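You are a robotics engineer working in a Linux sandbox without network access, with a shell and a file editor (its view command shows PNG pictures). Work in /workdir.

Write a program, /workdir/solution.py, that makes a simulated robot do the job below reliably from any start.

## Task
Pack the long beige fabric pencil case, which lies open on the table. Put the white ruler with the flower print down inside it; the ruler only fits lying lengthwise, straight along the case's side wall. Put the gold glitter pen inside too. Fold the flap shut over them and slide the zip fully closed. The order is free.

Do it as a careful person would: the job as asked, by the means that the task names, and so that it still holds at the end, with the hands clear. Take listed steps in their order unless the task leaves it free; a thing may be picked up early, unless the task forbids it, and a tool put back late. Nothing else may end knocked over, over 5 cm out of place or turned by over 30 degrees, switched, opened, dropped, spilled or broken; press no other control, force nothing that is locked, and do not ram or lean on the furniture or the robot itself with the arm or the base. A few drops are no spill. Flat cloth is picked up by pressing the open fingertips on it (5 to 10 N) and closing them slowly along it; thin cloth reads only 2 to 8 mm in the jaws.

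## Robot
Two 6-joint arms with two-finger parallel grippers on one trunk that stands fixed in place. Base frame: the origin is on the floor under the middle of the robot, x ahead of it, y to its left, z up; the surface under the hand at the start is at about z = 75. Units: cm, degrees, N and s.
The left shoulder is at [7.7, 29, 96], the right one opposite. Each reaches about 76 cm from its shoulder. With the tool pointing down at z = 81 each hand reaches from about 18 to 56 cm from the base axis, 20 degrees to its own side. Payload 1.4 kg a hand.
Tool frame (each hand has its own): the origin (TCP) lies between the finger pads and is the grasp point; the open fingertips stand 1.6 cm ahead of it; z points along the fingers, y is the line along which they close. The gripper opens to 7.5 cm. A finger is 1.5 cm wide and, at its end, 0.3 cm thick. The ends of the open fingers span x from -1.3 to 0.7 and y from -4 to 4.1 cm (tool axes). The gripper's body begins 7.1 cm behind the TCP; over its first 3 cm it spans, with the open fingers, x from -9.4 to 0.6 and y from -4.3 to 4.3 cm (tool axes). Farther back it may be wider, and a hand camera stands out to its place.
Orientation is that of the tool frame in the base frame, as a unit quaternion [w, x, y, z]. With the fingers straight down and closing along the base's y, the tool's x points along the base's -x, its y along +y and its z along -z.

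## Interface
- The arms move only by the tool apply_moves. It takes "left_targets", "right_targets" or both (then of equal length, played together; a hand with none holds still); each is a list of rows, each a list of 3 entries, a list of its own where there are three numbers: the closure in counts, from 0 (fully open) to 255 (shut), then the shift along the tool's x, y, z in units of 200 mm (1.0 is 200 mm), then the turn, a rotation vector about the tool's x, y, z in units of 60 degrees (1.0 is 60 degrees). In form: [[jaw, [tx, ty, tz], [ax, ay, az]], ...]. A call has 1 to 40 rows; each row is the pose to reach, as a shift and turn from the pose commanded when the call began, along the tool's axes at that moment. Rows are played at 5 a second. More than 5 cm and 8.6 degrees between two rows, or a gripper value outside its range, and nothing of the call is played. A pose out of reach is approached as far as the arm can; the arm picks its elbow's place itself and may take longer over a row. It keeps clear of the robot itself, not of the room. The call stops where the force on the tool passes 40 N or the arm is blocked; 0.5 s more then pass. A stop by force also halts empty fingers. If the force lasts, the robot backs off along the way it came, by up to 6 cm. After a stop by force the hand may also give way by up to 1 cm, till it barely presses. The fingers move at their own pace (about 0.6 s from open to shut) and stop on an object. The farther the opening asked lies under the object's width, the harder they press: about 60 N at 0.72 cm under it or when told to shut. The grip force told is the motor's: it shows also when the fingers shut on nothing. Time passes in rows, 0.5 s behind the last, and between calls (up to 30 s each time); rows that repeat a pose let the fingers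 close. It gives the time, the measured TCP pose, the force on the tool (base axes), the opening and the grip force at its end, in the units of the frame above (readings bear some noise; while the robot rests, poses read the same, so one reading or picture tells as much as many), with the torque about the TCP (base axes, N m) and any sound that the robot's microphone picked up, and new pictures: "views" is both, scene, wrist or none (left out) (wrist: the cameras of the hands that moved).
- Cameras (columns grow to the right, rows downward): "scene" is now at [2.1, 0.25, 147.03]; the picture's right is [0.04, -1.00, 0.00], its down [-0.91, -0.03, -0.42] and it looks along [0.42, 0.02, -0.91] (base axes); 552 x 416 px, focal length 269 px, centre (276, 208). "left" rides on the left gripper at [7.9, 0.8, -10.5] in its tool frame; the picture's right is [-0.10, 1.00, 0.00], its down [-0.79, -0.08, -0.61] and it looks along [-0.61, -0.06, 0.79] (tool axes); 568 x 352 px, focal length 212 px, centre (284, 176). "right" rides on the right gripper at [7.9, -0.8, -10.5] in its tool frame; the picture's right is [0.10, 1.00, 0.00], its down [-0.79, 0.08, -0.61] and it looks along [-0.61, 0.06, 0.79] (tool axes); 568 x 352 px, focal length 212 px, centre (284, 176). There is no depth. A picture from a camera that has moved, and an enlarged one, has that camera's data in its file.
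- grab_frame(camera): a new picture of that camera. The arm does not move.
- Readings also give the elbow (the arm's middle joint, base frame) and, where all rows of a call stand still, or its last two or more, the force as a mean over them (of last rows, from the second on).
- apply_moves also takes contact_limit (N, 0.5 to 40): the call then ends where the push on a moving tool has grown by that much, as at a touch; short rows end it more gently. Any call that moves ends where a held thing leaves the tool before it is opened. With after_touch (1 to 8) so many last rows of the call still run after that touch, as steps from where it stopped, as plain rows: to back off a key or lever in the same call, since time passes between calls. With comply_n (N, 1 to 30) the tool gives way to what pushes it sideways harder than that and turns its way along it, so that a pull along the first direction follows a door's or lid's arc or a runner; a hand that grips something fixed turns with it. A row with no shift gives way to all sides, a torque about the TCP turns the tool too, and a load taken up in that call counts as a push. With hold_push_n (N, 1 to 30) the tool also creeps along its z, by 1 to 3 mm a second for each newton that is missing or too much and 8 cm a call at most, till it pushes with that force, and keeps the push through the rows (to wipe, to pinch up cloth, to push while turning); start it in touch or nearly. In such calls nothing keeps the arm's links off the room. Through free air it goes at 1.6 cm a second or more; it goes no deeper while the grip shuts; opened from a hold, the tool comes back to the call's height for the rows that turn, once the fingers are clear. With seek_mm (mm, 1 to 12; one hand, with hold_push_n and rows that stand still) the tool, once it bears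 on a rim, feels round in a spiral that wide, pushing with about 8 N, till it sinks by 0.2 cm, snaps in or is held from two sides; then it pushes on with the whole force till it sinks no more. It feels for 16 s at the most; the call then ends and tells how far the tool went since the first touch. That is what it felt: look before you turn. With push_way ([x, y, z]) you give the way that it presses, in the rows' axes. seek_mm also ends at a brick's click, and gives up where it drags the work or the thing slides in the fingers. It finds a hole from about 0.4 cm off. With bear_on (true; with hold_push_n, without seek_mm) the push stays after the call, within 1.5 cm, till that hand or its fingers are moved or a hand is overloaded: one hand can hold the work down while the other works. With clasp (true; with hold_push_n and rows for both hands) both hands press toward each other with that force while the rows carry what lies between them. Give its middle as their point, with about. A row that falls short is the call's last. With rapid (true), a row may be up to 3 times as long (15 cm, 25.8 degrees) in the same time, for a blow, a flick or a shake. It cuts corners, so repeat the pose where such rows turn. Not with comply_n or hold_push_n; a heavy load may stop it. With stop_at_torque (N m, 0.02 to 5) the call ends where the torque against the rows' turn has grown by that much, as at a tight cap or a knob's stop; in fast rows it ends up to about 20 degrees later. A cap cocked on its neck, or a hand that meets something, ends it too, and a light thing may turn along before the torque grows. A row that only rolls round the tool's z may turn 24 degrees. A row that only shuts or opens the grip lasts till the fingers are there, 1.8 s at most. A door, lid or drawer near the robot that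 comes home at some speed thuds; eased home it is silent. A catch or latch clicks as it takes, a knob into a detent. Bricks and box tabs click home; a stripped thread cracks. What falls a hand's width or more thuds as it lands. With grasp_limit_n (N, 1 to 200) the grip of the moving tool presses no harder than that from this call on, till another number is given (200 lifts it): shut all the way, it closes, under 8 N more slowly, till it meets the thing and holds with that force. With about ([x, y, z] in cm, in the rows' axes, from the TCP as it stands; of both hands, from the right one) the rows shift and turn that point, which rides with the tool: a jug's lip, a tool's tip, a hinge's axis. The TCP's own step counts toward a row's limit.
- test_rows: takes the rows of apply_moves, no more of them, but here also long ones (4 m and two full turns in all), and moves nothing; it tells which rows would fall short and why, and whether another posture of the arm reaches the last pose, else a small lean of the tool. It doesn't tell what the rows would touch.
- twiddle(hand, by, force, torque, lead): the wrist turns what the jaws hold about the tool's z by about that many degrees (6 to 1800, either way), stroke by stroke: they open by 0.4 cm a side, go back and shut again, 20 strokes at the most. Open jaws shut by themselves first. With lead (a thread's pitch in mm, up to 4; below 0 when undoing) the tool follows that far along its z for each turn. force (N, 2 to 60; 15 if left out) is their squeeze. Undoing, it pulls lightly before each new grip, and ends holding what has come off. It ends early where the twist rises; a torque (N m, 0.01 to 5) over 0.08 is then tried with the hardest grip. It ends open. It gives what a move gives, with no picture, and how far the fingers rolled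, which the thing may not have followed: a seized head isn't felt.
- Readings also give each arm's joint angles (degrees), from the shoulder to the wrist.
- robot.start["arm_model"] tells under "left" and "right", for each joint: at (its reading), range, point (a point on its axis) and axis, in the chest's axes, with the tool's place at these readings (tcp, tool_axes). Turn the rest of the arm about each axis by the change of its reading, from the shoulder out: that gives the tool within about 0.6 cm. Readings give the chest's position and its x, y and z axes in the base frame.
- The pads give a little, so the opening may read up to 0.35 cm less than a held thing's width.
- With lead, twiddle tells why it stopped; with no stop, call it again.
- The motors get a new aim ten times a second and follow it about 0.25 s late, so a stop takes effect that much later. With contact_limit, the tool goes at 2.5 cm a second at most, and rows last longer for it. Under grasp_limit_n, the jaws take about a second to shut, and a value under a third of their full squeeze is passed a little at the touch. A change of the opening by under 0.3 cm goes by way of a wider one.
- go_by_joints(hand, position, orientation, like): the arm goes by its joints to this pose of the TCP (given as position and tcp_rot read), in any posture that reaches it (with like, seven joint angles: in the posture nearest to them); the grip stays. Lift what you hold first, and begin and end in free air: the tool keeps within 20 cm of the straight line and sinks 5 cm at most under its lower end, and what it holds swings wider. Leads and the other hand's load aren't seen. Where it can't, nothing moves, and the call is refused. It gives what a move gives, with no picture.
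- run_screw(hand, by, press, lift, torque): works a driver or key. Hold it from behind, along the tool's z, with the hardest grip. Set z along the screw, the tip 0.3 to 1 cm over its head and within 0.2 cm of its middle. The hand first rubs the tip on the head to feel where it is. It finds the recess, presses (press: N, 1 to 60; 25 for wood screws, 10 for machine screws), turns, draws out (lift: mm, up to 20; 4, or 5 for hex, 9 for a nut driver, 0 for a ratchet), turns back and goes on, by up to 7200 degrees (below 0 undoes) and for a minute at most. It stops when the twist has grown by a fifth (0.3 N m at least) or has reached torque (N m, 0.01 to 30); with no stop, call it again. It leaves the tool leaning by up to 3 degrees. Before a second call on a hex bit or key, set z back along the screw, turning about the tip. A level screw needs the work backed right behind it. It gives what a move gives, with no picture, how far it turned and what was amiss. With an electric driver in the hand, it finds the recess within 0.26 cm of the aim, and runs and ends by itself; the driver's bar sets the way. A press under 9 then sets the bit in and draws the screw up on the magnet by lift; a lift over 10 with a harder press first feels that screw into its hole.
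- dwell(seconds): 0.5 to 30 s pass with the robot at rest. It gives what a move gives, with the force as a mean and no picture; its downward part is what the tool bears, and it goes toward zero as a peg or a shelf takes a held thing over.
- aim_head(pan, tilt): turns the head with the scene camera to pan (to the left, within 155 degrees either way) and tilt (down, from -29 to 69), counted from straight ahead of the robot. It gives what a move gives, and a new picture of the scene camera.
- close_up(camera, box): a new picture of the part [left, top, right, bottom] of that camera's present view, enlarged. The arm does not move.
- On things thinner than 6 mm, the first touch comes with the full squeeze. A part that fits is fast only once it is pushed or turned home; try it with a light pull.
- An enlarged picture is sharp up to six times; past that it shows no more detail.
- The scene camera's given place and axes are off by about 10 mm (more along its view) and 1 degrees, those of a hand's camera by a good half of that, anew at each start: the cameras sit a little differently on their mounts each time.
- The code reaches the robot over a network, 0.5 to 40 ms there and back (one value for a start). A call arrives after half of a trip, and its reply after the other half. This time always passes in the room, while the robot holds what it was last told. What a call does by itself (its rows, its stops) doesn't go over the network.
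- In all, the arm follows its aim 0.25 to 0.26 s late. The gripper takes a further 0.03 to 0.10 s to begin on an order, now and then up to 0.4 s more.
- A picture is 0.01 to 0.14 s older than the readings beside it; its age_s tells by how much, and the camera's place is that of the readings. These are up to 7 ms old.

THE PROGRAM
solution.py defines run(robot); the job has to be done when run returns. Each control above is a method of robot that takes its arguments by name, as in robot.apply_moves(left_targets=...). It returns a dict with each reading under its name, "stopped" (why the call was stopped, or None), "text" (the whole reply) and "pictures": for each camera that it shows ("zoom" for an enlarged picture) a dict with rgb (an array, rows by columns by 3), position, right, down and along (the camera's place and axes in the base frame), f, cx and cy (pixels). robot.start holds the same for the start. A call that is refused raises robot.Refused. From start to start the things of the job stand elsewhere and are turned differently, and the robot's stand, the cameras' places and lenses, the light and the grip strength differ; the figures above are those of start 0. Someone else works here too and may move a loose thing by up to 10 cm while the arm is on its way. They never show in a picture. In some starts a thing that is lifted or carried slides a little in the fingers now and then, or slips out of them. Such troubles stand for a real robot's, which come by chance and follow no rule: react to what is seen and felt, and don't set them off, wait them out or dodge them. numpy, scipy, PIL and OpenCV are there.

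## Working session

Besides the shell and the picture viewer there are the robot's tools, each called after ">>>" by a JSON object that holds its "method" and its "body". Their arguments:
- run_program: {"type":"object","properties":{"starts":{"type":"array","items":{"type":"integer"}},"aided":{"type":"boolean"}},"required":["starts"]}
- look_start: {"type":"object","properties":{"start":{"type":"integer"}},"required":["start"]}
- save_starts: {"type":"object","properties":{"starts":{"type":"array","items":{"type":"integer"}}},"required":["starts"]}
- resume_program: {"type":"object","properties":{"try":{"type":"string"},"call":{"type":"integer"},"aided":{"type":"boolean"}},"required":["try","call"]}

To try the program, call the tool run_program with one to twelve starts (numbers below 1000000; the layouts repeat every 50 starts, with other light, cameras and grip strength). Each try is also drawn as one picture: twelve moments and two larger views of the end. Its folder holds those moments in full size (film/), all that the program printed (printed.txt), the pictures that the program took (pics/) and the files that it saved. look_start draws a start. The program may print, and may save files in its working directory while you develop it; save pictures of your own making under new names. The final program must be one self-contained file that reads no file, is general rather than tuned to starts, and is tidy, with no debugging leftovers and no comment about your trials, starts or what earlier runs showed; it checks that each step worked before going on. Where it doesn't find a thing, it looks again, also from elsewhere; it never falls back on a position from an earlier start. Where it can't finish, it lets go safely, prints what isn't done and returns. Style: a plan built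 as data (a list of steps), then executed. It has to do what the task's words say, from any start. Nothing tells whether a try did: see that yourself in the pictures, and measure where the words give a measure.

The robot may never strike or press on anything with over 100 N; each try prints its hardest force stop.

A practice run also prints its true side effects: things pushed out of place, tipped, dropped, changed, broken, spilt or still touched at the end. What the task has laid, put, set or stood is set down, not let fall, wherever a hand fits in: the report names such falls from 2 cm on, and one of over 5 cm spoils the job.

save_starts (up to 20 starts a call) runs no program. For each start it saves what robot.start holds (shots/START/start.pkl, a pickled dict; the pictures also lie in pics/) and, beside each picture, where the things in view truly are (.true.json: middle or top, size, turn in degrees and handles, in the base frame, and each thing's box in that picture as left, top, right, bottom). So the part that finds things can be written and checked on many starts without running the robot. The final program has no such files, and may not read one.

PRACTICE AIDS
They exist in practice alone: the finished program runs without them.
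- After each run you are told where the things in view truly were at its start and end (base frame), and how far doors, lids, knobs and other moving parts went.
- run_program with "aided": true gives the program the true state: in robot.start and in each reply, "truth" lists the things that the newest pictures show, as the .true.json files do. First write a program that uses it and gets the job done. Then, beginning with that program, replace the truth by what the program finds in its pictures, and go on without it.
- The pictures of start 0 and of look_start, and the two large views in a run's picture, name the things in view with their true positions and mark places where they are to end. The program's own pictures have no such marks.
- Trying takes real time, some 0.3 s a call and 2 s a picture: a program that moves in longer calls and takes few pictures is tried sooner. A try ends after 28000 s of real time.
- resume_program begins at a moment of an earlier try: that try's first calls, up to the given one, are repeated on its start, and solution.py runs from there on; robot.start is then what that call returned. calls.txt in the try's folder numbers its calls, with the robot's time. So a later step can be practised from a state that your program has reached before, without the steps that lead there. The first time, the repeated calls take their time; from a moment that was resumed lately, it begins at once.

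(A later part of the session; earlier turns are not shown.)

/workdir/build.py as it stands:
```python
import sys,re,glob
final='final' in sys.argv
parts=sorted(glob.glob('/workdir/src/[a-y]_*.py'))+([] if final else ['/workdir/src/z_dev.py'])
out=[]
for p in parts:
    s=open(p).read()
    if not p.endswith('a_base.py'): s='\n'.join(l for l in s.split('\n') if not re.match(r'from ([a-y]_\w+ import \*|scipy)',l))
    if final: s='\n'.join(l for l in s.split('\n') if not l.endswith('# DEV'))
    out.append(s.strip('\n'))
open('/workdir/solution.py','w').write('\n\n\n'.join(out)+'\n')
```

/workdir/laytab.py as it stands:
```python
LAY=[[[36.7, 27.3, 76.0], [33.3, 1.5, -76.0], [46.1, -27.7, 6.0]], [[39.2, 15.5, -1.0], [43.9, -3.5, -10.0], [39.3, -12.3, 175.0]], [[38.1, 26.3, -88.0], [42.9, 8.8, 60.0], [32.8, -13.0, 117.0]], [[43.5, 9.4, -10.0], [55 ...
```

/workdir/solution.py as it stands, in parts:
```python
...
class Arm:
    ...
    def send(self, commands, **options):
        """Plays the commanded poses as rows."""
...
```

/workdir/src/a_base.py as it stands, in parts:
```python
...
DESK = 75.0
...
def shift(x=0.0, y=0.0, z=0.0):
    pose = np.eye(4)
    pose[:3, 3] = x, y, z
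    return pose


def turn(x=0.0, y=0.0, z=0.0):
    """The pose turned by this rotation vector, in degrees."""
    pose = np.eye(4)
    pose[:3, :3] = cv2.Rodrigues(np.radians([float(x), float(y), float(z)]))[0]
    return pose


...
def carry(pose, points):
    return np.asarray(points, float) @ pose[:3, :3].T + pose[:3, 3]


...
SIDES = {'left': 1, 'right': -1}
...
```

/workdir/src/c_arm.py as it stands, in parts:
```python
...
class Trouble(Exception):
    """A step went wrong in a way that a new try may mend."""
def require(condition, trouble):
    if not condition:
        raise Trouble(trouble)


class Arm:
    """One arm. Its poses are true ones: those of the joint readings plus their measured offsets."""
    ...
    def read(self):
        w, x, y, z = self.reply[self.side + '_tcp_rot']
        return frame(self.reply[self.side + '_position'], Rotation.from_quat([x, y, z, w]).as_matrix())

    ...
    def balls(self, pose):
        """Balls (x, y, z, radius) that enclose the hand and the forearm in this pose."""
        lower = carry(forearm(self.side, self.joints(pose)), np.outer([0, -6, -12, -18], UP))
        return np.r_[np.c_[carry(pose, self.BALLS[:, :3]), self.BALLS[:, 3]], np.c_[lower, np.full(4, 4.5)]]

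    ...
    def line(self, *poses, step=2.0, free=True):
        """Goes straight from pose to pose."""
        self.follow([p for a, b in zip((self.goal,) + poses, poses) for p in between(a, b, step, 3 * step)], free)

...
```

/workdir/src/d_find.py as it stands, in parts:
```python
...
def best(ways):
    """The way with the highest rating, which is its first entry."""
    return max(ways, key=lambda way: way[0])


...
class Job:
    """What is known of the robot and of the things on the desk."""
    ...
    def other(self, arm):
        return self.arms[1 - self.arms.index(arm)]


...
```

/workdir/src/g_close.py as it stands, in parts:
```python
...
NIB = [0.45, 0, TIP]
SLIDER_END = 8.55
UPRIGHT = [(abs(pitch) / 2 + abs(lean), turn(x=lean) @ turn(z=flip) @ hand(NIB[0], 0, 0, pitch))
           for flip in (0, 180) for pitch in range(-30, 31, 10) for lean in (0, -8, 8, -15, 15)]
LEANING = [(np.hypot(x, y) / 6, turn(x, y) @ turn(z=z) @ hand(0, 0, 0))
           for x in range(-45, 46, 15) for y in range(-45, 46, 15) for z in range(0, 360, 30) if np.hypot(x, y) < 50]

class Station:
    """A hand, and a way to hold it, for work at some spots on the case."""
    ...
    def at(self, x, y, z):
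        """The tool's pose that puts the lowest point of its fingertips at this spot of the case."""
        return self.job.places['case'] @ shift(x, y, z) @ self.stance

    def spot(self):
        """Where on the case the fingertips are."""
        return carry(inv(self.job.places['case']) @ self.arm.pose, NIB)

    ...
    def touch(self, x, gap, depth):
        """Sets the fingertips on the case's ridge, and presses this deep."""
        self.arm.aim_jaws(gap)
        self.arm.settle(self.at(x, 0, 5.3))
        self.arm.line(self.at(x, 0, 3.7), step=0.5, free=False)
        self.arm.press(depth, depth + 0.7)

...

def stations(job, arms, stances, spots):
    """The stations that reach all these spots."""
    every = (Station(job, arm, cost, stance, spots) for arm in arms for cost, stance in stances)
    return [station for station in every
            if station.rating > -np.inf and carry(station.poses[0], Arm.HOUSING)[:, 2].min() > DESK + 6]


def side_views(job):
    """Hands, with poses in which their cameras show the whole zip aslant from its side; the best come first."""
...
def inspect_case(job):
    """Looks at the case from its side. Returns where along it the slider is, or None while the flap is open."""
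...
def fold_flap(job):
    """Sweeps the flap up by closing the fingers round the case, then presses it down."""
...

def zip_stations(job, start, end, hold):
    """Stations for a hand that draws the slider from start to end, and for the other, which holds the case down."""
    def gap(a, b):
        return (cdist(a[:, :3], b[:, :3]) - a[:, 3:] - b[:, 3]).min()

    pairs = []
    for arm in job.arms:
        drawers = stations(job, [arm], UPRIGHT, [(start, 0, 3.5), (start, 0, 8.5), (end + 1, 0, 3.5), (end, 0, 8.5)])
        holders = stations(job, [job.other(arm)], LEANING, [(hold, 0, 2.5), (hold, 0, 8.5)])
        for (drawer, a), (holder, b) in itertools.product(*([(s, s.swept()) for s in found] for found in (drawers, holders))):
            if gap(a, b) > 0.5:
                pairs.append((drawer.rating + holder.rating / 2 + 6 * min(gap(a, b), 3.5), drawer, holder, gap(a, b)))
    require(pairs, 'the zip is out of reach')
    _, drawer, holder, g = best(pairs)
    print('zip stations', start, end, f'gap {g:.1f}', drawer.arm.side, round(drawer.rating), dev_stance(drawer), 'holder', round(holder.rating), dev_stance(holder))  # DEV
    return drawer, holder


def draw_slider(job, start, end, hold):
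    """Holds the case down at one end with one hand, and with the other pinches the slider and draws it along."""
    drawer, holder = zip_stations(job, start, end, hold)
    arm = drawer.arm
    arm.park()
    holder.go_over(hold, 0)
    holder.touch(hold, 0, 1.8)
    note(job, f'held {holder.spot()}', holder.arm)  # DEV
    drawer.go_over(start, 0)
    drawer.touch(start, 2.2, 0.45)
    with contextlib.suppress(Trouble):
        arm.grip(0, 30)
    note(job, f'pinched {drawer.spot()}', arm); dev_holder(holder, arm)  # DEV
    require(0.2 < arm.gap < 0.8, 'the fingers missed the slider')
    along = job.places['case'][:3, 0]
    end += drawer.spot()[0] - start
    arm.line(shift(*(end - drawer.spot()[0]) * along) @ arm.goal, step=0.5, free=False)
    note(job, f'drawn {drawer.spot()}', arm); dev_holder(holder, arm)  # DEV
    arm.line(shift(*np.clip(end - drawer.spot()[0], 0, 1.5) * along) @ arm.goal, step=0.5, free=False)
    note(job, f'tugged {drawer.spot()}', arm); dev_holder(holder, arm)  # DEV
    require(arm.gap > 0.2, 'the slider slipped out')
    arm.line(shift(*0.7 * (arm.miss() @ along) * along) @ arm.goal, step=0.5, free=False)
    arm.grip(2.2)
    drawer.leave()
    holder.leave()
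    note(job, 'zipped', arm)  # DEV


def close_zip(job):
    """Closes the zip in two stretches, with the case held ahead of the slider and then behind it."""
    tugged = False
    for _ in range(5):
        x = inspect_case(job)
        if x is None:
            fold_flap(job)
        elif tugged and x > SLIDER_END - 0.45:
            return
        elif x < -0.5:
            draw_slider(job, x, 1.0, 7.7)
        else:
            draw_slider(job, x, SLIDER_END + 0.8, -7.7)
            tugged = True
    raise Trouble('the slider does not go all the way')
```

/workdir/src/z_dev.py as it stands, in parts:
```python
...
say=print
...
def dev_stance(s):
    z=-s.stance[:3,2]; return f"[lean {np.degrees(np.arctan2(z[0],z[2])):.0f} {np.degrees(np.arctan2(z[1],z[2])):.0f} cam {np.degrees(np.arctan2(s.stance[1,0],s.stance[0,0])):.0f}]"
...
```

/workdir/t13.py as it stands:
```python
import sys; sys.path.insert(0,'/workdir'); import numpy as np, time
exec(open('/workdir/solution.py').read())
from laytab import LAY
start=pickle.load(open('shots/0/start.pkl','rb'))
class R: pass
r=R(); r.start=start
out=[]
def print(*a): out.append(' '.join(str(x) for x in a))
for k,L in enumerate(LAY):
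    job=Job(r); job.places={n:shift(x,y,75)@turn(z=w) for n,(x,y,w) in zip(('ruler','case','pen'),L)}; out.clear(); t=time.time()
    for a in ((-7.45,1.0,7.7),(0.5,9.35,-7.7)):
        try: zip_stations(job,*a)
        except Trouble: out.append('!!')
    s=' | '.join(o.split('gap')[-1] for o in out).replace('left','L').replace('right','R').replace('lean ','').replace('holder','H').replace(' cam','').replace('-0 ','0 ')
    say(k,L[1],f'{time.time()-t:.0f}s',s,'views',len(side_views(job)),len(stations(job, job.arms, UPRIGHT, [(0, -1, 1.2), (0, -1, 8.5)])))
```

```bash
cd /workdir && python - <<'EOF'
def sub(f,a,b):
    s=open(f).read(); assert a in s,(f,a); open(f,'w').write(s.replace(a,b))
sub('src/g_close.py','for x in range(-45, 46, 15) for y in range(-45, 46, 15) for z in range(0, 360, 30) if np.hypot(x, y) < 50]','for x in range(-56, 57, 14) for y in range(-56, 57, 14) for z in range(0, 360, 20) if np.hypot(x, y) < 60]')
sub('src/g_close.py','''    return [station for station in every
            if station.rating > -np.inf and carry(station.poses[0], Arm.HOUSING)[:, 2].min() > DESK + 6]''','''    return [station for station in every if station.rating > -np.inf]''')
sub('src/g_close.py','''    every = (Station(job, arm, cost, stance, spots) for arm in arms for cost, stance in stances)
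''','''    every = (Station(job, arm, cost, stance, spots) for arm in arms for cost, stance in stances
             if carry(stance, Arm.HOUSING)[:, 2].min() > 0.5)
''')
sub('src/g_close.py','draw_slider(job, x, 1.0, 7.7)','draw_slider(job, x, 0.5, 8.0)')
sub('src/g_close.py','SLIDER_END + 0.8, -7.7)','SLIDER_END + 0.8, -8.0)')
sub('src/g_close.py','x < -0.5','x < -1')
sub('src/g_close.py','''            if gap(a, b) > 0.5:
                pairs.append((drawer.rating + holder.rating / 2 + 6 * min(gap(a, b), 3.5), drawer, holder, gap(a, b)))''','''            room = gap(a, b)
            if room > 0.5:
                pairs.append((drawer.rating + holder.rating / 2 + 6 * min(room, 3), drawer, holder, room))''')
sub('t13.py','((-7.45,1.0,7.7),(0.5,9.35,-7.7))','((-7.45,0.5,8.0),(0.3,9.35,-8.0))')
EOF
python build.py; python t13.py | cut -c1-150
```

```text
0 [33.3, 1.5, -76.0] 2s  3.1 L 10 [-20 0 180] H 10 [57 -21 -102] |  3.1 R 10 [20 0 -0] H 13 [-43 17 -102] views 4 62
1 [43.9, -3.5, -10.0] 1s  3.6 L 5 [-30 0 180] H 10 [21 -57 -163] |  2.0 R -3 [-10 -15 177] H 11 [0 56 -180] views 4 31
2 [42.9, 8.8, 60.0] 2s  3.5 R 5 [-30 0 180] H 15 [29 15 120] |  3.4 L 15 [10 0 180] H 10 [-57 21 78] views 3 65
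3 [55.0, -5.0, -90.0] 1s  2.9 L -15 [-31 -15 172] H 15 [29 -15 -102] |  3.4 R 1 [20 0 180] H 15 [-29 -15 -60] views 2 19
4 [41.5, -11.4, 45.0] 1s  2.4 R 10 [-20 0 180] H 12 [34 45 155] |  2.9 L 5 [0 15 -180] H 10 [-50 -50 138] views 3 35
5 [46.3, -1.4, 157.0] 1s  2.4 R 0 [10 15 -3] H 13 [17 -43 34] |  3.2 L 10 [20 0 -0] H 10 [-21 57 17] views 3 38
6 [38.9, -4.9, -94.0] 2s  3.1 L 10 [-20 0 180] H 10 [57 -21 -102] |  2.7 R 15 [10 0 -0] H 10 [-57 -21 -78] views 4 43
7 [38.5, -12.4, -150.0] 2s  2.8 L -1 [0 -15 -0] H 13 [17 43 -34] |  1.9 R 6 [10 0 -0] H 12 [-34 -45 -25] views 3 50
8 [33.4, -10.2, -98.0] 2s  2.6 L 10 [-20 0 180] H 13 [42 0 -113] |  2.7 R 15 [10 0 -0] H 10 [-57 -21 -78] views 4 49
9 [50.1, 3.3, 83.0] 1s  3.5 R 2 [-30 0 180] H 15 [29 15 120] |  3.5 L 5 [30 0 -0] H 17 [-14 14 59] views 3 28
10 [39.4, -9.3, -148.0] 2s  2.8 L 5 [0 -15 -0] H 13 [17 43 -34] |  1.9 R 11 [10 0 -0] H 12 [-34 -45 -25] views 3 60
11 [50.7, -12.4, 174.0] 1s  1.2 R 0 [20 8 -3] H 12 [34 -45 38] |  2.9 L -18 [31 -15 8] H 13 [17 43 11] views 4 16
12 [39.6, 2.6, -122.0] 2s  3.8 L 10 [-20 0 -0] H 13 [42 0 -113] |  3.1 R 10 [20 0 -0] H 15 [-29 -15 -60] views 3 77
13 [38.6, -5.4, -23.0] 1s  2.4 L 1 [-20 0 180] H 12 [34 -45 -155] |  1.8 R 12 [0 -8 180] H 11 [0 56 -180] views 3 61
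14 [46.5, 8.3, -120.0] 1s  3.0 L 7 [-10 -8 -1] H 10 [50 50 -42] |  3.5 R 5 [30 0 -0] H 17 [-14 -14 -59] views 3 61
15 [45.7, 3.6, 91.0] 1s  3.1 R 5 [-30 0 180] H 15 [28 0 117] |  2.7 L 15 [10 0 -0] H 10 [-57 21 78] views 4 36
16 [36.2, 6.5, -32.0] 2s  2.4 L -3 [-20 0 180] H 12 [34 -45 -155] |  1.8 R 12 [0 -8 180] H 11 [0 56 -180] views 3 73
17 [48.3, -9.2, 109.0] 1s  3.1 R 9 [-20 0 180] H 10 [57 21 102] |  3.5 L 1 [30 0 -0] H 17 [-14 14 59] views 3 44
18 [51.9, -10.2, -86.0] 1s  2.9 L -19 [-31 -15 172] H 15 [29 -15 -102] |  3.4 R 13 [10 0 180] H 10 [-57 -21 -78] views 3 36
19 [40.1, 5.1, 3.0] 1s  1.7 R 0 [-20 0 180] H 10 [21 57 163] |  1.3 L 7 [-10 8 -179] H 11 [0 -56 180] views 4 37
20 [47.6, 15.6, 125.0] 1s  0.9 L 2 [20 -8 3] H 11 [0 56 -180] |  4.0 L 10 [20 0 -0] H 12 [-34 45 25] views 3 21
21 [44.0, 5.8, -52.0] 2s  2.7 L 10 [-20 0 180] H 12 [45 -34 -121] |  2.1 R 11 [0 -8 180] H 10 [-50 50 -138] views 3 49
22 [40.5, -1.8, 33.0] 2s  2.4 R 10 [-20 0 180] H 12 [34 45 155] |  2.1 L 12 [0 8 -180] H 9 [-50 -50 138] views 3 62
23 [46.5, 2.5, -166.0] 1s  1.2 L 2 [20 -8 3] H 12 [34 45 -38] |  3.2 R 10 [20 0 -0] H 4 [-21 -57 -17] views 4 26
24 [48.0, -5.2, -159.0] 1s  1.7 L -18 [21 -15 5] H 12 [34 45 -38] |  3.2 R 10 [20 0 -0] H 10 [-21 -57 -17] views 3 32
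25 [37.6, 3.3, -25.0] 2s  2.4 L -2 [-20 0 180] H 12 [34 -45 -155] |  1.8 R 12 [0 -8 180] H 11 [0 56 -180] views 3 71
26 [51.8, 12.0, -99.0] 1s  3.8 L 7 [-20 0 -0] H 13 [42 0 -113] |  4.0 R -23 [31 -15 8] H 15 [-29 -15 -96] views 3 43
27 [52.5, -5.5, 89.0] 1s  3.5 R 5 [-30 0 180] H 15 [29 15 120] |  3.3 L -10 [31 15 -8] H 15 [-28 0 63] views 2 20
28 [38.1, 3.2, 172.0] 1s  2.9 R 0 [0 15 -0] H 10 [0 -56 0] |  0.6 L -7 [0 -15 -0] H 10 [-21 57 17] views 4 49
29 [41.9, 11.4, 85.0] 2s  3.1 R 5 [-30 0 180] H 15 [28 0 117] |  2.7 L 15 [10 0 -0] H 10 [-57 21 78] views 4 59
30 [54.4, 12.3, -147.0] 1s  1.7 L -5 [21 -15 5] H 12 [34 45 -38] | !! views 4 10
31 [48.1, 1.1, -13.0] 1s  2.5 L 5 [-30 0 180] H 11 [0 -56 180] |  1.0 R -10 [-31 -15 172] H 13 [-17 43 -160] views 4 22
32 [51.3, 2.4, 81.0] 1s  3.5 R -1 [-30 0 180] H 15 [29 15 120] |  3.6 L 7 [20 0 180] H 15 [-28 0 63] views 3 25
33 [48.1, -5.5, 161.0] 1s  2.4 R -4 [10 15 -3] H 13 [17 -43 34] |  4.8 L 5 [30 0 -0] H 10 [-21 57 17] views 4 22
34 [34.4, 4.5, -151.0] 2s  2.9 L 5 [0 -15 -0] H 11 [0 56 -0] |  0.6 R -8 [0 15 -0] H 12 [-34 -45 -25] views 3 77
35 [42.0, -7.0, -160.0] 2s  2.4 L -3 [10 -15 3] H 13 [17 43 -34] |  1.2 R 14 [10 0 -0] H 10 [-21 -57 -17] views 3 50
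36 [51.7, 3.9, 177.0] 1s !! |  0.8 R -10 [31 15 -8] H 2 [17 -43 -56] views 4 14
37 [40.5, 0.5, -142.0] 2s  3.0 L 7 [-10 -8 -1] H 10 [50 50 -42] |  3.1 R 10 [20 0 -0] H 13 [-30 -30 -57] views 3 71
38 [47.0, 11.9, 89.0] 2s  3.3 R -10 [-31 15 -172] H 15 [28 0 99] |  2.7 L 15 [10 0 -0] H 10 [-57 21 78] views 4 47
39 [43.0, -0.6, 169.0] 2s  2.4 R 0 [10 15 -3] H 13 [17 -43 34] |  1.2 L 14 [10 0 -0] H 10 [-21 57 17] views 4 32
40 [45.0, -9.4, 127.0] 2s  3.0 R 7 [-10 8 1] H 10 [50 -50 42] |  3.5 L 5 [30 0 -0] H 17 [-14 14 59] views 3 58
41 [55.0, 5.0, -90.0] 1s  3.3 L -1 [-20 0 -0] H 13 [30 -30 -155] |  4.0 R -12 [31 -15 8] H 15 [-29 -15 -96] views 2 19
42 [34.8, -6.0, 161.0] 2s  2.9 R 5 [0 15 -0] H 7 [0 -56 0] | !! views 3 64
43 [46.7, 6.3, -81.0] 2s  3.1 L 10 [-20 0 180] H 10 [57 -21 -102] |  3.0 R 2 [20 -8 3] H 15 [-29 -15 -60] views 4 33
44 [46.1, 8.4, -139.0] 2s  1.7 L 12 [0 -8 -0] H 13 [17 43 -34] |  3.4 R 5 [30 0 -0] H 15 [-15 -29 -56] views 3 53
45 [39.1, -11.9, 115.0] 3s  3.2 R 10 [-20 0 -0] H 13 [42 0 97] |  3.1 L 10 [20 0 -0] H 15 [-29 15 60] views 3 78
46 [43.7, 7.4, -175.0] 2s  1.6 L 7 [10 -8 1] H 13 [17 43 -34] |  2.4 R 4 [20 0 -0] H 11 [0 -56 0] views 4 29
47 [43.7, -3.1, 47.0] 2s  2.7 R 10 [-20 0 180] H 10 [45 34 121] |  2.1 L 12 [0 8 -180] H 10 [-50 -50 138] views 3 45
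48 [39.5, 4.4, -86.0] 2s  3.1 L 10 [-20 0 180] H 10 [57 -21 -102] |  2.7 R 15 [10 0 -0] H 10 [-57 -21 -78] views 4 43
49 [35.7, 2.3, -91.0] 2s  3.1 L 10 [-20 0 180] H 10 [57 -21 -102] |  2.7 R 15 [10 0 -0] H 10 [-57 -21 -78] views 4 48
```

```bash
cd /workdir && python - <<'EOF'
def sub(f,a,b):
    s=open(f).read(); assert a in s,(f,a); open(f,'w').write(s.replace(a,b))
s=open('src/g_close.py').read(); i=s.index('def zip_stations'); j=s.index('def draw_slider')
s=s[:i]+'''def plan_stretch(job, start):
    """Stations for a hand that draws the slider on from the start, and for the other, which holds the case down."""
    def swept(arm, stances, spots):
        return [(station, station.swept()) for station in stations(job, [arm], stances, spots)]

    ways = []
    for arm in job.arms:
        holders = {hold: swept(job.other(arm), LEANING, [(hold, 0, 2.5), (hold, 0, 8.5)]) for hold in (-8, -4.5, 8)}
        for end in (end for end in (-3, 0.5, 3.5, SLIDER_END + 0.8) if end > min(start + 1.5, SLIDER_END)):
            drawers = swept(arm, UPRIGHT, [(start, 0, 3.5), (start, 0, 8.5), (end + 1, 0, 3.5), (end, 0, 8.5)])
            for hold in (hold for hold in holders if not start - 4 < hold < end + 4):
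                for (drawer, a), (holder, b) in itertools.product(drawers, holders[hold]):
                    room = (cdist(a[:, :3], b[:, :3]) - a[:, 3:] - b[:, 3]).min()
                    if room > 0.5:
                        ways.append((drawer.rating + holder.rating / 2 + 6 * min(room, 2.5) + 6 * end, drawer, end, holder, hold))
    require(ways, 'the zip is out of reach')
    _, drawer, end, holder, hold = best(ways); a, b = drawer.swept(), holder.swept()  # DEV
    print(f'stretch {start:.1f} {end:.1f} hold {hold} room {(cdist(a[:, :3], b[:, :3]) - a[:, 3:] - b[:, 3]).min():.1f}', drawer.arm.side, round(drawer.rating), dev_stance(drawer), 'holder', round(holder.rating), dev_stance(holder))  # DEV
    return best(ways)[1:]


'''+s[j:]
open('src/g_close.py','w').write(s)
sub('src/g_close.py','for pitch in range(-30, 31, 10) for lean in (0, -8, 8, -15, 15)]','for pitch in range(-30, 41, 10) for lean in range(-24, 25, 8)]')
sub('src/g_close.py','''def draw_slider(job, start, end, hold):
    """Holds the case down at one end with one hand, and with the other pinches the slider and draws it along."""
    drawer, holder = zip_stations(job, start, end, hold)
''','''def draw_slider(job, start):
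    """One hand holds the case down; the other pinches the slider and draws it on. Tells whether that was to its stop."""
    drawer, end, holder, hold = plan_stretch(job, start)
''')
sub('src/g_close.py','''    drawer.touch(start, 2.2, 0.45)''','''    drawer.touch(start, 2.0, 0.45 + abs(drawer.stance[2, 1]))''')
sub('src/g_close.py','''    end += drawer.spot()[0] - start
    arm.line(shift(*(end - drawer.spot()[0]) * along) @ arm.goal, step=0.5, free=False)
''','''    aim = drawer.spot()[0] + end - start
    arm.line(shift(*(end - start) * along) @ arm.goal, step=0.5, free=False)
''')
sub('src/g_close.py','np.clip(end - drawer.spot()[0], 0, 1.5)','np.clip(aim - drawer.spot()[0], 0, 1.5)')
s=open('src/g_close.py').read(); i=s.index('def close_zip')
s=s[:i].rstrip('\n')+'''
    return end > SLIDER_END


def close_zip(job):
    """Closes the zip stretch by stretch, until the slider has been drawn against its stop and is seen there."""
    home = False
    for _ in range(7):
        x = inspect_case(job)
        if x is None:
            fold_flap(job)
        elif home and x > SLIDER_END - 0.45:
            return
        else:
            home = draw_slider(job, x)
    raise Trouble('the slider does not go all the way')
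'''
open('src/g_close.py','w').write(s)
s=open('t13.py').read(); i=s.index('    for a in (('); j=s.index("    s=' | '")
s=s[:i]+'''    x=-7.45
    try:
        while x<8: x=plan_stretch(job,x)[1]-0.2
    except Trouble: out.append('!!')
    if len(out)==2 and min(float(o.split('room')[1].split()[0]) for o in out if 'room' in o)>2 and '!!' not in out and '24' not in ''.join(out): continue
'''+s[j:].replace("o.split('gap')[-1]","' '.join(o.split()[2:]) or o").replace(",'views',len(side_views(job)),len(stations(job, job.arms, UPRIGHT, [(0, -1, 1.2), (0, -1, 8.5)]))",".replace('hold ','').replace('room ','')")
open('t13.py','w').write(s)
EOF
python build.py; python t13.py | cut -c1-220
```

```text
1 [43.9, -3.5, -10.0] 4s 3.5 8 0.7 L 5 [-30 0 180] H 10 [21 -57 -163] | 9.4 -4.5 2.2 R -2 [-10 -16 177] H 11 [0 56 -180]
2 [42.9, 8.8, 60.0] 5s 3.5 8 1.9 R 0 [-40 0 180] H 15 [29 15 102] | 9.4 -8 2.9 L 20 [0 0 180] H 13 [-42 0 67]
4 [41.5, -11.4, 45.0] 5s 3.5 8 0.9 R 5 [-30 0 180] H 13 [30 30 139] | 9.4 -8 2.9 L 4 [0 16 -180] H 15 [-29 -15 102]
5 [46.3, -1.4, 157.0] 4s 3.5 8 2.5 R -4 [0 24 -0] H 13 [30 -30 41] | 9.4 -8 2.5 L 15 [10 0 -0] H 13 [-17 43 51]
11 [50.7, -12.4, 174.0] 3s 3.5 8 1.0 R -6 [21 16 -6] H 10 [50 -50 42] | 9.4 -8 3.0 L 0 [40 0 -0] H 15 [15 29 37]
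12 [39.6, 2.6, -122.0] 6s 3.5 8 1.1 L 20 [0 0 -0] H 12 [34 45 -38] | 9.4 -8 2.7 R 18 [0 0 -0] H 13 [-43 -17 -63]
14 [46.5, 8.3, -120.0] 6s 3.5 8 2.0 L 12 [0 -8 -0] H 10 [50 50 -42] | 9.4 -8 3.4 R 10 [20 0 -0] H 17 [-14 -14 -78]
16 [36.2, 6.5, -32.0] 6s 3.5 8 1.1 R 6 [0 -8 -0] H 13 [-17 43 -175] | 9.4 -8 2.0 R 12 [0 -8 180] H 15 [-15 29 -104]
17 [48.3, -9.2, 109.0] 6s 3.5 8 0.8 R 20 [0 0 -0] H 10 [50 50 -42] | 9.4 -8 3.9 L 5 [30 0 -0] H 18 [0 14 59]
19 [40.1, 5.1, 3.0] 5s 3.5 8 0.7 R -10 [-30 0 180] H 10 [21 57 163] | 9.4 -4.5 1.4 L 7 [-10 8 -179] H 11 [0 -56 180]
20 [47.6, 15.6, 125.0] 5s 3.5 8 1.0 L 3 [10 0 -0] H 11 [0 56 -180] | 9.4 -8 2.4 L 20 [0 0 -0] H 12 [-34 45 25]
22 [40.5, -1.8, 33.0] 8s 3.5 8 0.9 R 5 [-30 0 180] H 13 [30 30 139] | 9.4 -8 2.8 L 12 [0 8 -180] H 13 [-30 -30 107]
23 [46.5, 2.5, -166.0] 5s 3.5 8 2.0 L -6 [10 -16 3] H 10 [50 50 -42] | 9.4 -8 2.6 R 13 [10 0 -0] H 11 [0 -56 0]
24 [48.0, -5.2, -159.0] 5s 3.5 8 2.1 L -18 [11 -24 4] H 13 [30 30 -25] | 9.4 -8 2.6 R 15 [10 0 -0] H 11 [0 -56 0]
25 [37.6, 3.3, -25.0] 7s 3.5 8 1.1 R 1 [0 -8 -0] H 13 [-17 43 -175] | 9.4 -8 2.0 R 12 [0 -8 180] H 15 [-15 29 -104]
26 [51.8, 12.0, -99.0] 5s 3.5 8 1.1 L 16 [0 0 -0] H 12 [34 -45 38] | 9.4 -8 3.5 R -3 [40 0 -0] H 18 [0 -14 -100]
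28 [38.1, 3.2, 172.0] 8s 3.5 8 1.0 L 15 [10 0 -0] H -2 [0 56 -180] | 9.4 -8 1.8 L 6 [0 0 -0] H 10 [-21 57 17]
30 [54.4, 12.3, -147.0] 4s 3.5 8 2.1 L -9 [11 -24 4] H 13 [30 30 -25] | 9.4 -8 3.0 R 0 [40 0 -0] H 15 [15 -29 -37]
31 [48.1, 1.1, -13.0] 6s 3.5 8 1.5 L 0 [-40 0 180] H 11 [0 -56 180] | 9.4 -4.5 1.7 R -14 [-22 -24 172] H 13 [-17 43 -160]
33 [48.1, -5.5, 161.0] 7s 3.5 8 2.0 R -2 [10 16 -3] H 10 [50 -50 42] | 9.4 -8 3.2 L 10 [20 0 -0] H 13 [0 42 32]
34 [34.4, 4.5, -151.0] 9s 3.5 8 1.3 L 13 [-10 0 -0] H 1 [17 43 -34] | 9.4 -8 2.4 R -4 [0 8 -0] H 13 [-30 -30 -25]
35 [42.0, -7.0, -160.0] 9s 3.5 8 2.5 L -4 [0 -24 -0] H 12 [30 30 -41] | 9.4 -8 1.8 R 20 [0 0 -0] H 10 [-21 -57 -17]
36 [51.7, 3.9, 177.0] 3s !!
39 [43.0, -0.6, 169.0] 7s 3.5 8 1.8 R -1 [10 16 -3] H 12 [34 -45 38] | 9.4 -8 2.6 L 14 [10 0 -0] H 11 [0 56 -0]
42 [34.8, -6.0, 161.0] 7s 3.5 8 1.3 R 7 [-10 8 1] H 7 [0 -56 0] | 9.4 -8 0.6 L -11 [-10 -16 -3] H 12 [-34 45 25]
45 [39.1, -11.9, 115.0] 8s 3.5 8 1.1 R 20 [0 0 -0] H 12 [34 -45 38] | 9.4 -8 2.7 L 10 [20 0 -0] H 18 [-14 0 61]
46 [43.7, 7.4, -175.0] 6s 3.5 8 1.3 L 7 [10 -8 1] H 12 [34 45 -38] | 9.4 -8 2.6 R 7 [10 8 -1] H 13 [0 -42 -15]
```

```bash
cd /workdir && cat > t14.py <<'EOF'
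exec(open('/workdir/t13.py').read().split('for k,L')[0])
L=LAY[36]; job=Job(r); job.places={n:shift(x,y,75)@turn(z=w) for n,(x,y,w) in zip(('ruler','case','pen'),L)}
for arm in job.arms:
  for end in (-5,-3):
    D=stations(job,[arm],UPRIGHT,[(-7.45,0,3.5),(-7.45,0,8.5),(end+1,0,3.5),(end,0,8.5)]); H=stations(job,[job.other(arm)],LEANING,[(8,0,2.5),(8,0,8.5)])
    say(arm.side,end,[(dev_stance(d),round(d.rating)) for d in D],len(H))
    res=[]
    for d in D:
        a=d.swept()
        for h in H:
            b=h.swept(); g=(cdist(a[:, :3], b[:, :3]) - a[:, 3:] - b[:, 3]); i,j=np.unravel_index(g.argmin(),g.shape); res.append((round(g.min(),1),dev_stance(d),dev_stance(h),divmod(int(i),15),divmod(int(j),15)))
    for x in sorted(res)[-3:]: say('  ',x)
EOF
python t14.py
```

```text
left -5 [('[lean 30 -8 cam 5]', -8), ('[lean 31 -16 cam 9]', -11), ('[lean 32 -24 cam 13]', -19), ('[lean 41 16 cam -13]', -22), ('[lean 40 8 cam -7]', -8), ('[lean 40 -0 cam -0]', 0), ('[lean 40 -8 cam 7]', -8), ('[lean 41 -16 cam 13]', -16)] 182
   (np.float64(-0.6), '[lean 32 -24 cam 13]', '[lean 21 57 cam 163]', (2, 6), (1, 0))
   (np.float64(-0.5), '[lean 32 -24 cam 13]', '[lean 0 56 cam -0]', (2, 6), (1, 0))
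   (np.float64(-0.4), '[lean 32 -24 cam 13]', '[lean -21 57 cam 17]', (2, 6), (1, 0))
left -3 [('[lean 30 -8 cam 5]', -8), ('[lean 31 -16 cam 9]', -11), ('[lean 32 -24 cam 13]', -19), ('[lean 41 16 cam -13]', -22), ('[lean 40 8 cam -7]', -8), ('[lean 40 -0 cam -0]', 0), ('[lean 40 -8 cam 7]', -8), ('[lean 41 -16 cam 13]', -16)] 182
   (np.float64(0.2), '[lean 32 -24 cam 13]', '[lean 17 43 cam -5]', (0, 6), (1, 0))
   (np.float64(0.2), '[lean 32 -24 cam 13]', '[lean 17 43 cam 11]', (0, 6), (1, 0))
   (np.float64(0.3), '[lean 32 -24 cam 13]', '[lean 21 57 cam 163]', (0, 6), (1, 0))
right -5 [('[lean 32 24 cam -13]', -21), ('[lean 41 16 cam -13]', -16), ('[lean 40 8 cam -7]', -14)] 236
   (np.float64(-0.6), '[lean 32 24 cam -13]', '[lean -17 -43 cam -5]', (2, 6), (1, 0))
   (np.float64(-0.5), '[lean 32 24 cam -13]', '[lean 0 -56 cam 0]', (2, 6), (1, 0))
   (np.float64(-0.4), '[lean 32 24 cam -13]', '[lean -21 -57 cam -17]', (2, 6), (1, 0))
right -3 [('[lean 32 24 cam -13]', -21), ('[lean 41 16 cam -13]', -16), ('[lean 40 8 cam -7]', -14)] 236
   (np.float64(0.2), '[lean 32 24 cam -13]', '[lean 17 -43 cam 20]', (0, 6), (1, 0))
   (np.float64(0.2), '[lean 32 24 cam -13]', '[lean 17 -43 cam 34]', (0, 6), (1, 0))
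   (np.float64(0.2), '[lean 32 24 cam -13]', '[lean 17 -43 cam 5]', (0, 6), (1, 0))
```

```bash
cd /workdir && python - <<'EOF'
def sub(f,a,b):
    s=open(f).read(); assert a in s,(f,a); open(f,'w').write(s.replace(a,b))
s=open('src/g_close.py').read(); i=s.index('def plan_stretch'); j=s.index('def draw_slider')
s=s[:i]+'''def plan_stretch(job, start):
    """A station that draws the slider on from the start, and how far; and one that holds the case down, and where."""
    def drawers(arm, end):
        for station in stations(job, [arm], UPRIGHT, [(start, 0, 8.5), (end, 0, 8.5), (start, 0, 4), (end + 1, 0, 4)]):
            coming = [shift(-3, 9 * SIDES[arm.side], 2) @ pose for pose in station.poses[:2]]
            yield station, np.vstack([arm.balls(pose) for pose in station.poses + coming])

    def holders(arm, x):
        return [(station, x, arm.balls(station.at(x, 0, 4))) for station in stations(job, [arm], LEANING, [(x, 0, 2.5), (x, 0, 8.5)])]

    ways = []
    for arm in job.arms:
        holds = [hold for x in (-8, -4.5, 8) for hold in holders(job.other(arm), x)]
        for end, merit in STRETCHES:
            for (drawer, a), (holder, x, b) in itertools.product(drawers(arm, end), holds):
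                if end > min(start + 1.5, SLIDER_END) and not start - 4 < x < end + 4:
                    room = (cdist(a[:, :3], b[:, :3]) - a[:, 3:] - b[:, 3]).min()
                    if room > 0.5:
                        ways.append((merit + drawer.rating + holder.rating / 2 + 6 * min(room, 2.5), drawer, end, holder, x))
                        ROOM[ways[-1][1:]] = room  # DEV
    require(ways, 'the zip is out of reach')
    _, drawer, end, holder, hold = best(ways)  # DEV
    print(f'stretch {start:.1f} {end:.1f} hold {hold} room {ROOM[best(ways)[1:]]:.1f}', drawer.arm.side, round(drawer.rating), dev_stance(drawer), 'holder', round(holder.rating), dev_stance(holder))  # DEV
    return best(ways)[1:]


'''+s[j:]
i=s.index('\n    def swept'); j=s.index('\n\ndef stations')
s=s[:i]+s[j:]
s=s.replace('SLIDER_END = 8.55\n','SLIDER_END = 8.55\nSTRETCHES = [(-3.0, 0), (0.5, 25), (3.5, 25), (SLIDER_END + 0.8, 50)]\n')
open('src/g_close.py','w').write(s)
open('src/z_dev.py','a').write('ROOM={}\n')
EOF
python build.py; python t13.py | cut -c1-220
```

```text
0 [33.3, 1.5, -76.0] 11s 0.5 8 2.0 L 20 [0 0 180] H 10 [57 -21 -102] | 9.4 -8 2.0 R 20 [0 0 -0] H 10 [-50 50 -138]
7 [38.5, -12.4, -150.0] 6s 0.5 8 0.7 R 15 [0 0 -0] H 9 [-17 -43 175] | 9.4 -8 2.0 R 18 [0 0 -0] H 12 [-34 -45 -25]
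10 [39.4, -9.3, -148.0] 7s 0.5 8 2.7 L 4 [0 -16 -0] H 15 [15 29 -38] | 9.4 -8 2.0 R 20 [0 0 -0] H 12 [-34 -45 -25]
16 [36.2, 6.5, -32.0] 9s 0.5 8 0.7 R 19 [0 0 -0] H 13 [-17 43 -175] | 9.4 -8 2.5 R 12 [0 -8 180] H 13 [0 42 -165]
20 [47.6, 15.6, 125.0] 4s 0.5 8 1.8 L 10 [20 0 -0] H 11 [0 56 -180] | 9.4 -8 2.0 L 19 [0 0 -0] H 12 [-34 45 25]
24 [48.0, -5.2, -159.0] 7s 0.5 8 1.2 R 5 [30 0 -0] H 8 [50 -50 42] | 9.4 -8 2.5 R 15 [10 0 -0] H 11 [0 -56 0]
28 [38.1, 3.2, 172.0] 7s 0.5 8 2.3 L 15 [10 0 -0] H -2 [0 56 -180] | 9.4 -8 1.5 L 6 [0 0 -0] H 10 [-21 57 17]
31 [48.1, 1.1, -13.0] 5s 0.5 8 3.0 L 10 [-20 0 180] H 11 [0 -56 180] | 9.4 -8 0.8 R 0 [-40 0 180] H 12 [-34 45 -142]
35 [42.0, -7.0, -160.0] 7s 0.5 8 1.8 R 10 [20 0 -0] H 7 [0 -56 180] | 9.4 -8 1.5 R 20 [0 0 -0] H 10 [-21 -57 -17]
36 [51.7, 3.9, 177.0] 3s 0.5 8 1.6 L -8 [30 -8 5] H 10 [50 50 -42] | 9.4 -8 0.8 L 2 [20 -8 3] H 12 [34 45 -25]
39 [43.0, -0.6, 169.0] 7s 0.5 8 1.2 R 8 [20 0 -0] H 12 [34 -45 38] | 9.4 -8 2.5 L 14 [10 0 -0] H 11 [0 56 -0]
42 [34.8, -6.0, 161.0] 10s 0.5 8 0.8 R 20 [0 0 -0] H 7 [0 -56 0] | 3.5 -8 2.6 L 12 [0 -8 -0] H 12 [-34 45 25] | 9.4 -8 3.1 L -5 [-10 -8 -1] H 12 [-34 45 25]
46 [43.7, 7.4, -175.0] 5s 0.5 8 3.0 L 7 [10 -8 1] H 12 [34 45 -38] | 9.4 -4.5 1.1 L 15 [10 0 -0] H 11 [0 56 -0]
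48 [39.5, 4.4, -86.0] 6s 0.5 8 2.0 L 20 [0 0 180] H 10 [57 -21 -102] | 9.4 -8 2.6 R 15 [10 0 -0] H 13 [-30 -30 -41]
49 [35.7, 2.3, -91.0] 8s 0.5 8 2.0 L 20 [0 0 180] H 10 [57 -21 -102] | 9.4 -8 2.8 R 20 [0 0 -0] H 11 [-56 0 -96]
```

```bash
cd /workdir && sed -i 's/6 \* min(room, 2.5)/10 * min(room, 2.5)/' src/g_close.py && cat > ex12.py <<'EOF'


_leave=Station.leave
COUNT=[0]
def leave(self):
    COUNT[0]+=1
    if COUNT[0]==4:
        o=self.job.other(self.arm); s=self.arm.side
        r=self.job.robot.dwell(seconds=1.0); print('   before stop',r[s+'_position'],r[s+'_ft_force'])
        try: o.send([shift(z=k*1.0)@o.command for k in range(1,8)],contact_limit=0.5)
        except Trouble as t: print('   provoked',str(t)[:150])
        r=self.job.robot.dwell(seconds=1.0); print('   after stop',r[s+'_position'],r[s+'_ft_force'])
        r=self.job.robot.apply_moves(**{s+'_targets':[[255,[0,0,0],[0,0,0]]]*3}); print('   after null move',r[s+'_position'],r[s+'_ft_force'])
    _leave(self)
Station.leave=leave
PLAN=PLAN[:2]+PLAN[4:]
EOF
python build.py && cat ex12.py >> solution.py
```

```text
(no output)
```

>>> {"method": "run_program", "body": {"starts": [153,136,131,142,128,152], "aided": true}}

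```text
start 153: the program ran to its end; ended at 535 s after 447 calls; force stops 0; side effects: pencil case was pushed out of place; picture: runs/026_start153/film.png
truly, at the start (base frame, cm): floral ruler middle [43.5, 9.4, 75.1], turned -100.0 degrees; pencil case top [55.0, -5.0, 75.3], turned -90.0 degrees; glitter pen middle [47.1, -6.2, 75.6], turned 67.0 degrees; pencil case flap middle [51.8, -5.0, 78.9], turned to 110.0 degrees (shut 0.0, open 110.0); key ring middle [54.6, -16.1, 76.9], turned to -0.2 degrees (shut -5.0, open 110.0); pencil case middle [55.0, -5.0, 77.0], turned -90.0 degrees; rubber stamp middle [65.0, 39.0, 78.9], turned -90.0 degrees; stapler arm middle [65.5, 53.8, 79.1], turned to -0.0 degrees (shut 0.0, open 9.0); stapler middle [65.5, 54.0, 76.6], turned -84.0 degrees
truly, at the end (base frame, cm): pencil case top [55.1, -39.1, 75.3], turned -90.0 degrees; pencil case flap middle [53.9, -39.1, 78.7], turned to -0.0 degrees (shut 0.0, open 110.0); pencil case zip middle [55.1, -39.4, 79.5], slid to 8.17 (shut 0.0, open 16.0); key ring middle [54.7, -50.0, 76.7], turned to -5.0 degrees (shut -5.0, open 110.0); pencil case middle [55.1, -39.1, 77.0], turned -90.0 degrees
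truly, parts that move: pencil case flap turns from 0 (shut) to 110 (open) degrees: 110 at the start, -0 to 110 on the way, -0 at the end; key ring turns from -5 (shut) to 110 (open) degrees: -0.2 at the start, -5 to -0.2 on the way, -5 at the end; stapler arm turns from 0 (shut) to 9 (open) degrees: -0 at the start, -0 to -0 on the way, -0 at the end; pencil case zip slides from 0 (shut) to 160 (open) mm: 160 at the start, 81.7 to 160 on the way, 81.7 at the end; pen button slides from 0 (shut) to 4 (open) mm: -0 at the start, -0 to -0 on the way, -0 at the end
[240|244] close_zip: the case is not where it was
[307|311] close_zip: the case is not where it was
[432|435] close_zip: the case is not where it was
[438|450] close_zip: the zip is out of reach
[455|466] close_zip: the zip is out of reach
[472|483] close_zip: the zip is out of reach
[489|501] close_zip: the zip is out of reach
[506|522] close_zip: the zip is out of reach

start 136: the program ran to its end; ended at 301 s after 203 calls; force stops 0; side effects: none; picture: runs/026_start136/film.png
truly, at the start (base frame, cm): floral ruler middle [41.9, 24.0, 75.1], turned -31.0 degrees; pencil case top [51.7, 3.9, 75.3], turned 177.0 degrees; glitter pen middle [44.9, -9.1, 75.6], turned 109.0 degrees; pencil case flap middle [51.9, 7.1, 78.9], turned to 110.0 degrees (shut 0.0, open 110.0); key ring middle [40.6, 4.9, 76.9], turned to -0.2 degrees (shut -5.0, open 110.0); pencil case middle [51.7, 3.9, 77.0], turned 177.0 degrees; rubber stamp middle [65.0, 44.0, 78.9], turned -90.0 degrees
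truly, at the end (base frame, cm): pencil case top [51.6, 3.7, 75.3], turned 174.0 degrees; glitter pen middle [44.9, -9.1, 75.6], turned 109.0 degrees; pencil case flap middle [51.8, 4.9, 78.7], turned to -0.0 degrees (shut 0.0, open 110.0); pencil case zip middle [43.3, 4.6, 79.5], slid to 0.0 (shut 0.0, open 16.0)
truly, parts that move: pencil case flap turns from 0 (shut) to 110 (open) degrees: 110 at the start, -0 to 110 on the way, -0 at the end; key ring turns from -5 (shut) to 110 (open) degrees: -0.2 at the start, -2.9 to -0.2 on the way, -2.9 at the end; pencil case zip slides from 0 (shut) to 160 (open) mm: 160 at the start, -0 to 160 on the way, 0 at the end; pen button slides from 0 (shut) to 4 (open) mm: -0 at the start, -0 to -0 on the way, -0 at the end
[113|62] fold_flap: the flap is not shut

start 131: the program ran to its end; ended at 242 s after 159 calls; force stops 0; side effects: none; picture: runs/026_start131/film.png
truly, at the start (base frame, cm): floral ruler middle [40.4, 16.4, 75.1], turned 171.0 degrees; pencil case top [48.1, 1.1, 75.3], turned -13.0 degrees; glitter pen middle [39.5, -24.4, 75.6], turned 71.0 degrees; pencil case flap middle [47.4, -2.0, 78.9], turned to 110.0 degrees (shut 0.0, open 110.0); pencil case zip middle [40.7, 2.9, 79.5], slid to 16.0 (shut 0.0, open 16.0); pencil case middle [48.1, 1.1, 77.0], turned -13.0 degrees; zebra bookmark middle [68.3, -17.2, 76.5], turned -90.0 degrees; bird bookmark middle [70.2, -11.6, 76.5], turned -90.0 degrees
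truly, at the end (base frame, cm): floral ruler middle [40.4, 16.4, 75.1], turned 171.0 degrees; pencil case top [48.0, 0.0, 75.3], turned -9.0 degrees; glitter pen middle [39.5, -24.4, 75.6], turned 71.0 degrees; pencil case flap middle [47.8, -1.2, 78.7], turned to -0.0 degrees (shut 0.0, open 110.0); pencil case zip middle [56.4, -1.3, 79.5], slid to 0.0 (shut 0.0, open 16.0); pen button middle [37.1, -31.4, 75.5], slid to -0.0 (shut 0.0, open 0.4)
truly, parts that move: pencil case flap turns from 0 (shut) to 110 (open) degrees: 110 at the start, -0 to 110 on the way, -0 at the end; pencil case zip slides from 0 (shut) to 160 (open) mm: 160 at the start, -0 to 160 on the way, 0 at the end; pen button slides from 0 (shut) to 4 (open) mm: -0 at the start, -0 to -0 on the way, -0 at the end; key ring turns from -5 (shut) to 110 (open) degrees: -0.2 at the start, -3 to -0.2 on the way, -3 at the end

start 142: the program ran to its end; ended at 913 s after 643 calls; force stops 0; side effects: pencil case was pushed out of place; picture: runs/026_start142/film.png
truly, at the start (base frame, cm): floral ruler middle [44.4, 11.4, 75.1], turned -39.0 degrees; pencil case top [34.8, -6.0, 75.3], turned 161.0 degrees; glitter pen middle [43.1, -20.4, 75.6], turned 158.0 degrees; pencil case flap middle [35.8, -3.0, 78.9], turned to 110.0 degrees (shut 0.0, open 110.0); pencil case middle [34.8, -6.0, 77.0], turned 161.0 degrees; key ring middle [24.4, -2.1, 76.9], turned to -0.2 degrees (shut -5.0, open 110.0); zebra bookmark middle [58.3, -17.2, 76.5], turned -90.0 degrees; bird bookmark middle [60.2, -11.6, 76.5], turned -90.0 degrees; tape dispenser middle [66.0, 11.5, 78.6], turned -4.0 degrees; wrapped craft mat middle [58.1, -28.9, 75.1], turned -91.0 degrees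; wrapped notebook middle [62.4, -15.1, 75.8], turned -90.0 degrees; pencil middle [64.2, -23.4, 75.4], turned -180.0 degrees; bear sticky note pack middle [57.6, -38.0, 75.2], turned -90.0 degrees
truly, at the end (base frame, cm): floral ruler middle [44.4, 11.4, 75.1], turned -39.0 degrees; pencil case top [28.2, -3.7, 75.3], turned 157.0 degrees; glitter pen middle [43.1, -20.4, 75.6], turned 158.0 degrees; pencil case flap middle [28.7, -2.6, 78.7], turned to -0.0 degrees (shut 0.0, open 110.0); pencil case zip middle [24.8, -2.3, 79.5], slid to 4.77 (shut 0.0, open 16.0); clear sticky note pack middle [56.7, -58.0, 75.2], turned -90.0 degrees
truly, parts that move: pencil case flap turns from 0 (shut) to 110 (open) degrees: 110 at the start, -0 to 110 on the way, -0 at the end; key ring turns from -5 (shut) to 110 (open) degrees: -0.2 at the start, -5 to -0.2 on the way, -5 at the end; stapler arm turns from 0 (shut) to 9 (open) degrees: -0 at the start, -0 to -0 on the way, -0 at the end; pencil case zip slides from 0 (shut) to 160 (open) mm: 160 at the start, 47.7 to 160 on the way, 47.7 at the end; pen button slides from 0 (shut) to 4 (open) mm: -0 at the start, -0 to -0 on the way, -0 at the end
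[125|142] close_zip: the fingers missed the slider
[188|203] close_zip: the fingers missed the slider
[503|496] close_zip: the zip is out of reach
[585|577] close_zip: the flap is not shut
[664|657] close_zip: the flap is not shut
[742|735] close_zip: the flap is not shut
[818|811] close_zip: the flap is not shut
[896|888] close_zip: the flap is not shut

start 128: the program ran to its end; ended at 239 s after 158 calls; force stops 0; side effects: none; picture: runs/026_start128/film.png
truly, at the start (base frame, cm): floral ruler middle [47.6, 26.9, 75.1], turned 105.0 degrees; pencil case top [38.1, 3.2, 75.3], turned 172.0 degrees; glitter pen middle [31.6, -14.2, 75.6], turned -121.0 degrees; pencil case flap middle [38.5, 6.3, 78.9], turned to 110.0 degrees (shut 0.0, open 110.0); pencil case middle [38.1, 3.2, 77.0], turned 172.0 degrees; key ring middle [27.2, 5.1, 76.9], turned to -0.2 degrees (shut -5.0, open 110.0); zebra bookmark middle [58.3, -12.2, 76.5], turned -90.0 degrees; bird bookmark middle [60.2, -6.6, 76.5], turned -90.0 degrees; rubber stamp middle [55.0, 49.0, 78.9], turned -90.0 degrees; wrapped craft mat middle [58.1, -23.9, 75.1], turned -91.0 degrees; wrapped notebook middle [62.4, -10.1, 75.8], turned -90.0 degrees; stapler arm middle [55.5, 63.8, 79.1], turned to -0.0 degrees (shut 0.0, open 9.0); pencil middle [64.2, -18.4, 75.4], turned -180.0 degrees; stapler middle [55.5, 64.0, 76.6], turned -84.0 degrees; bear sticky note pack middle [57.6, -33.0, 75.2], turned -90.0 degrees; glue tape roller middle [64.8, -23.3, 75.7], turned -90.0 degrees
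truly, at the end (base frame, cm): pencil case top [37.9, 3.4, 75.3], turned 174.0 degrees; glitter pen middle [31.6, -14.2, 75.6], turned -121.0 degrees; pencil case flap middle [38.1, 4.6, 78.8], turned to 4.2 degrees (shut 0.0, open 110.0); pencil case zip middle [29.9, 4.2, 79.5], slid to 0.31 (shut 0.0, open 16.0); clear sticky note pack middle [56.7, -53.0, 75.2], turned -90.0 degrees; cat index tab pack middle [59.6, -40.7, 75.2], turned -89.0 degrees
truly, parts that move: pencil case flap turns from 0 (shut) to 110 (open) degrees: 110 at the start, 4.2 to 110 on the way, 4.2 at the end; key ring turns from -5 (shut) to 110 (open) degrees: -0.2 at the start, -3.2 to -0.2 on the way, -3.2 at the end; stapler arm turns from 0 (shut) to 9 (open) degrees: -0 at the start, -0 to -0 on the way, -0 at the end; letter scale tare button slides from 0 (shut) to 2 (open) mm: -0 at the start, -0 to -0 on the way, -0 at the end; pencil case zip slides from 0 (shut) to 160 (open) mm: 160 at the start, 3 to 160 on the way, 3.1 at the end; pen button slides from 0 (shut) to 4 (open) mm: -0 at the start, -0 to -0 on the way, -0 at the end

start 152: the program ran to its end; ended at 300 s after 191 calls; force stops 0; side effects: pencil case was pushed out of place; picture: runs/026_start152/film.png
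truly, at the start (base frame, cm): floral ruler middle [38.1, 26.3, 75.1], turned -178.0 degrees; pencil case top [42.9, 8.8, 75.3], turned 60.0 degrees; glitter pen middle [32.8, -13.0, 75.6], turned 117.0 degrees; pencil case flap middle [45.7, 7.2, 78.9], turned to 110.0 degrees (shut 0.0, open 110.0); pencil case middle [42.9, 8.8, 77.0], turned 60.0 degrees; key ring middle [48.7, 18.3, 76.9], turned to -0.2 degrees (shut -5.0, open 110.0)
truly, at the end (base frame, cm): pencil case top [52.5, 21.5, 75.3], turned 58.0 degrees; glitter pen middle [32.8, -13.0, 75.6], turned 117.0 degrees; pencil case flap middle [53.5, 20.8, 78.7], turned to -0.0 degrees (shut 0.0, open 110.0); pencil case zip middle [53.1, 22.5, 79.5], slid to 7.23 (shut 0.0, open 16.0); pen button middle [36.2, -19.5, 75.5], slid to -0.0 (shut 0.0, open 0.4); rubber stamp middle [60.0, 44.0, 78.9], turned -90.0 degrees
truly, parts that move: pencil case flap turns from 0 (shut) to 110 (open) degrees: 110 at the start, -0 to 110 on the way, -0 at the end; key ring turns from -5 (shut) to 110 (open) degrees: -0.2 at the start, -5 to -0.2 on the way, -5 at the end; stapler arm turns from 0 (shut) to 9 (open) degrees: -0 at the start, -0 to -0 on the way, -0 at the end; pencil case zip slides from 0 (shut) to 160 (open) mm: 160 at the start, 72.3 to 160 on the way, 72.3 at the end; pen button slides from 0 (shut) to 4 (open) mm: -0 at the start, -0 to -0 on the way, -0 at the end; letter scale tare button slides from 0 (shut) to 2 (open) mm: -0 at the start, -0 to -0 on the way, -0 at the end
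```

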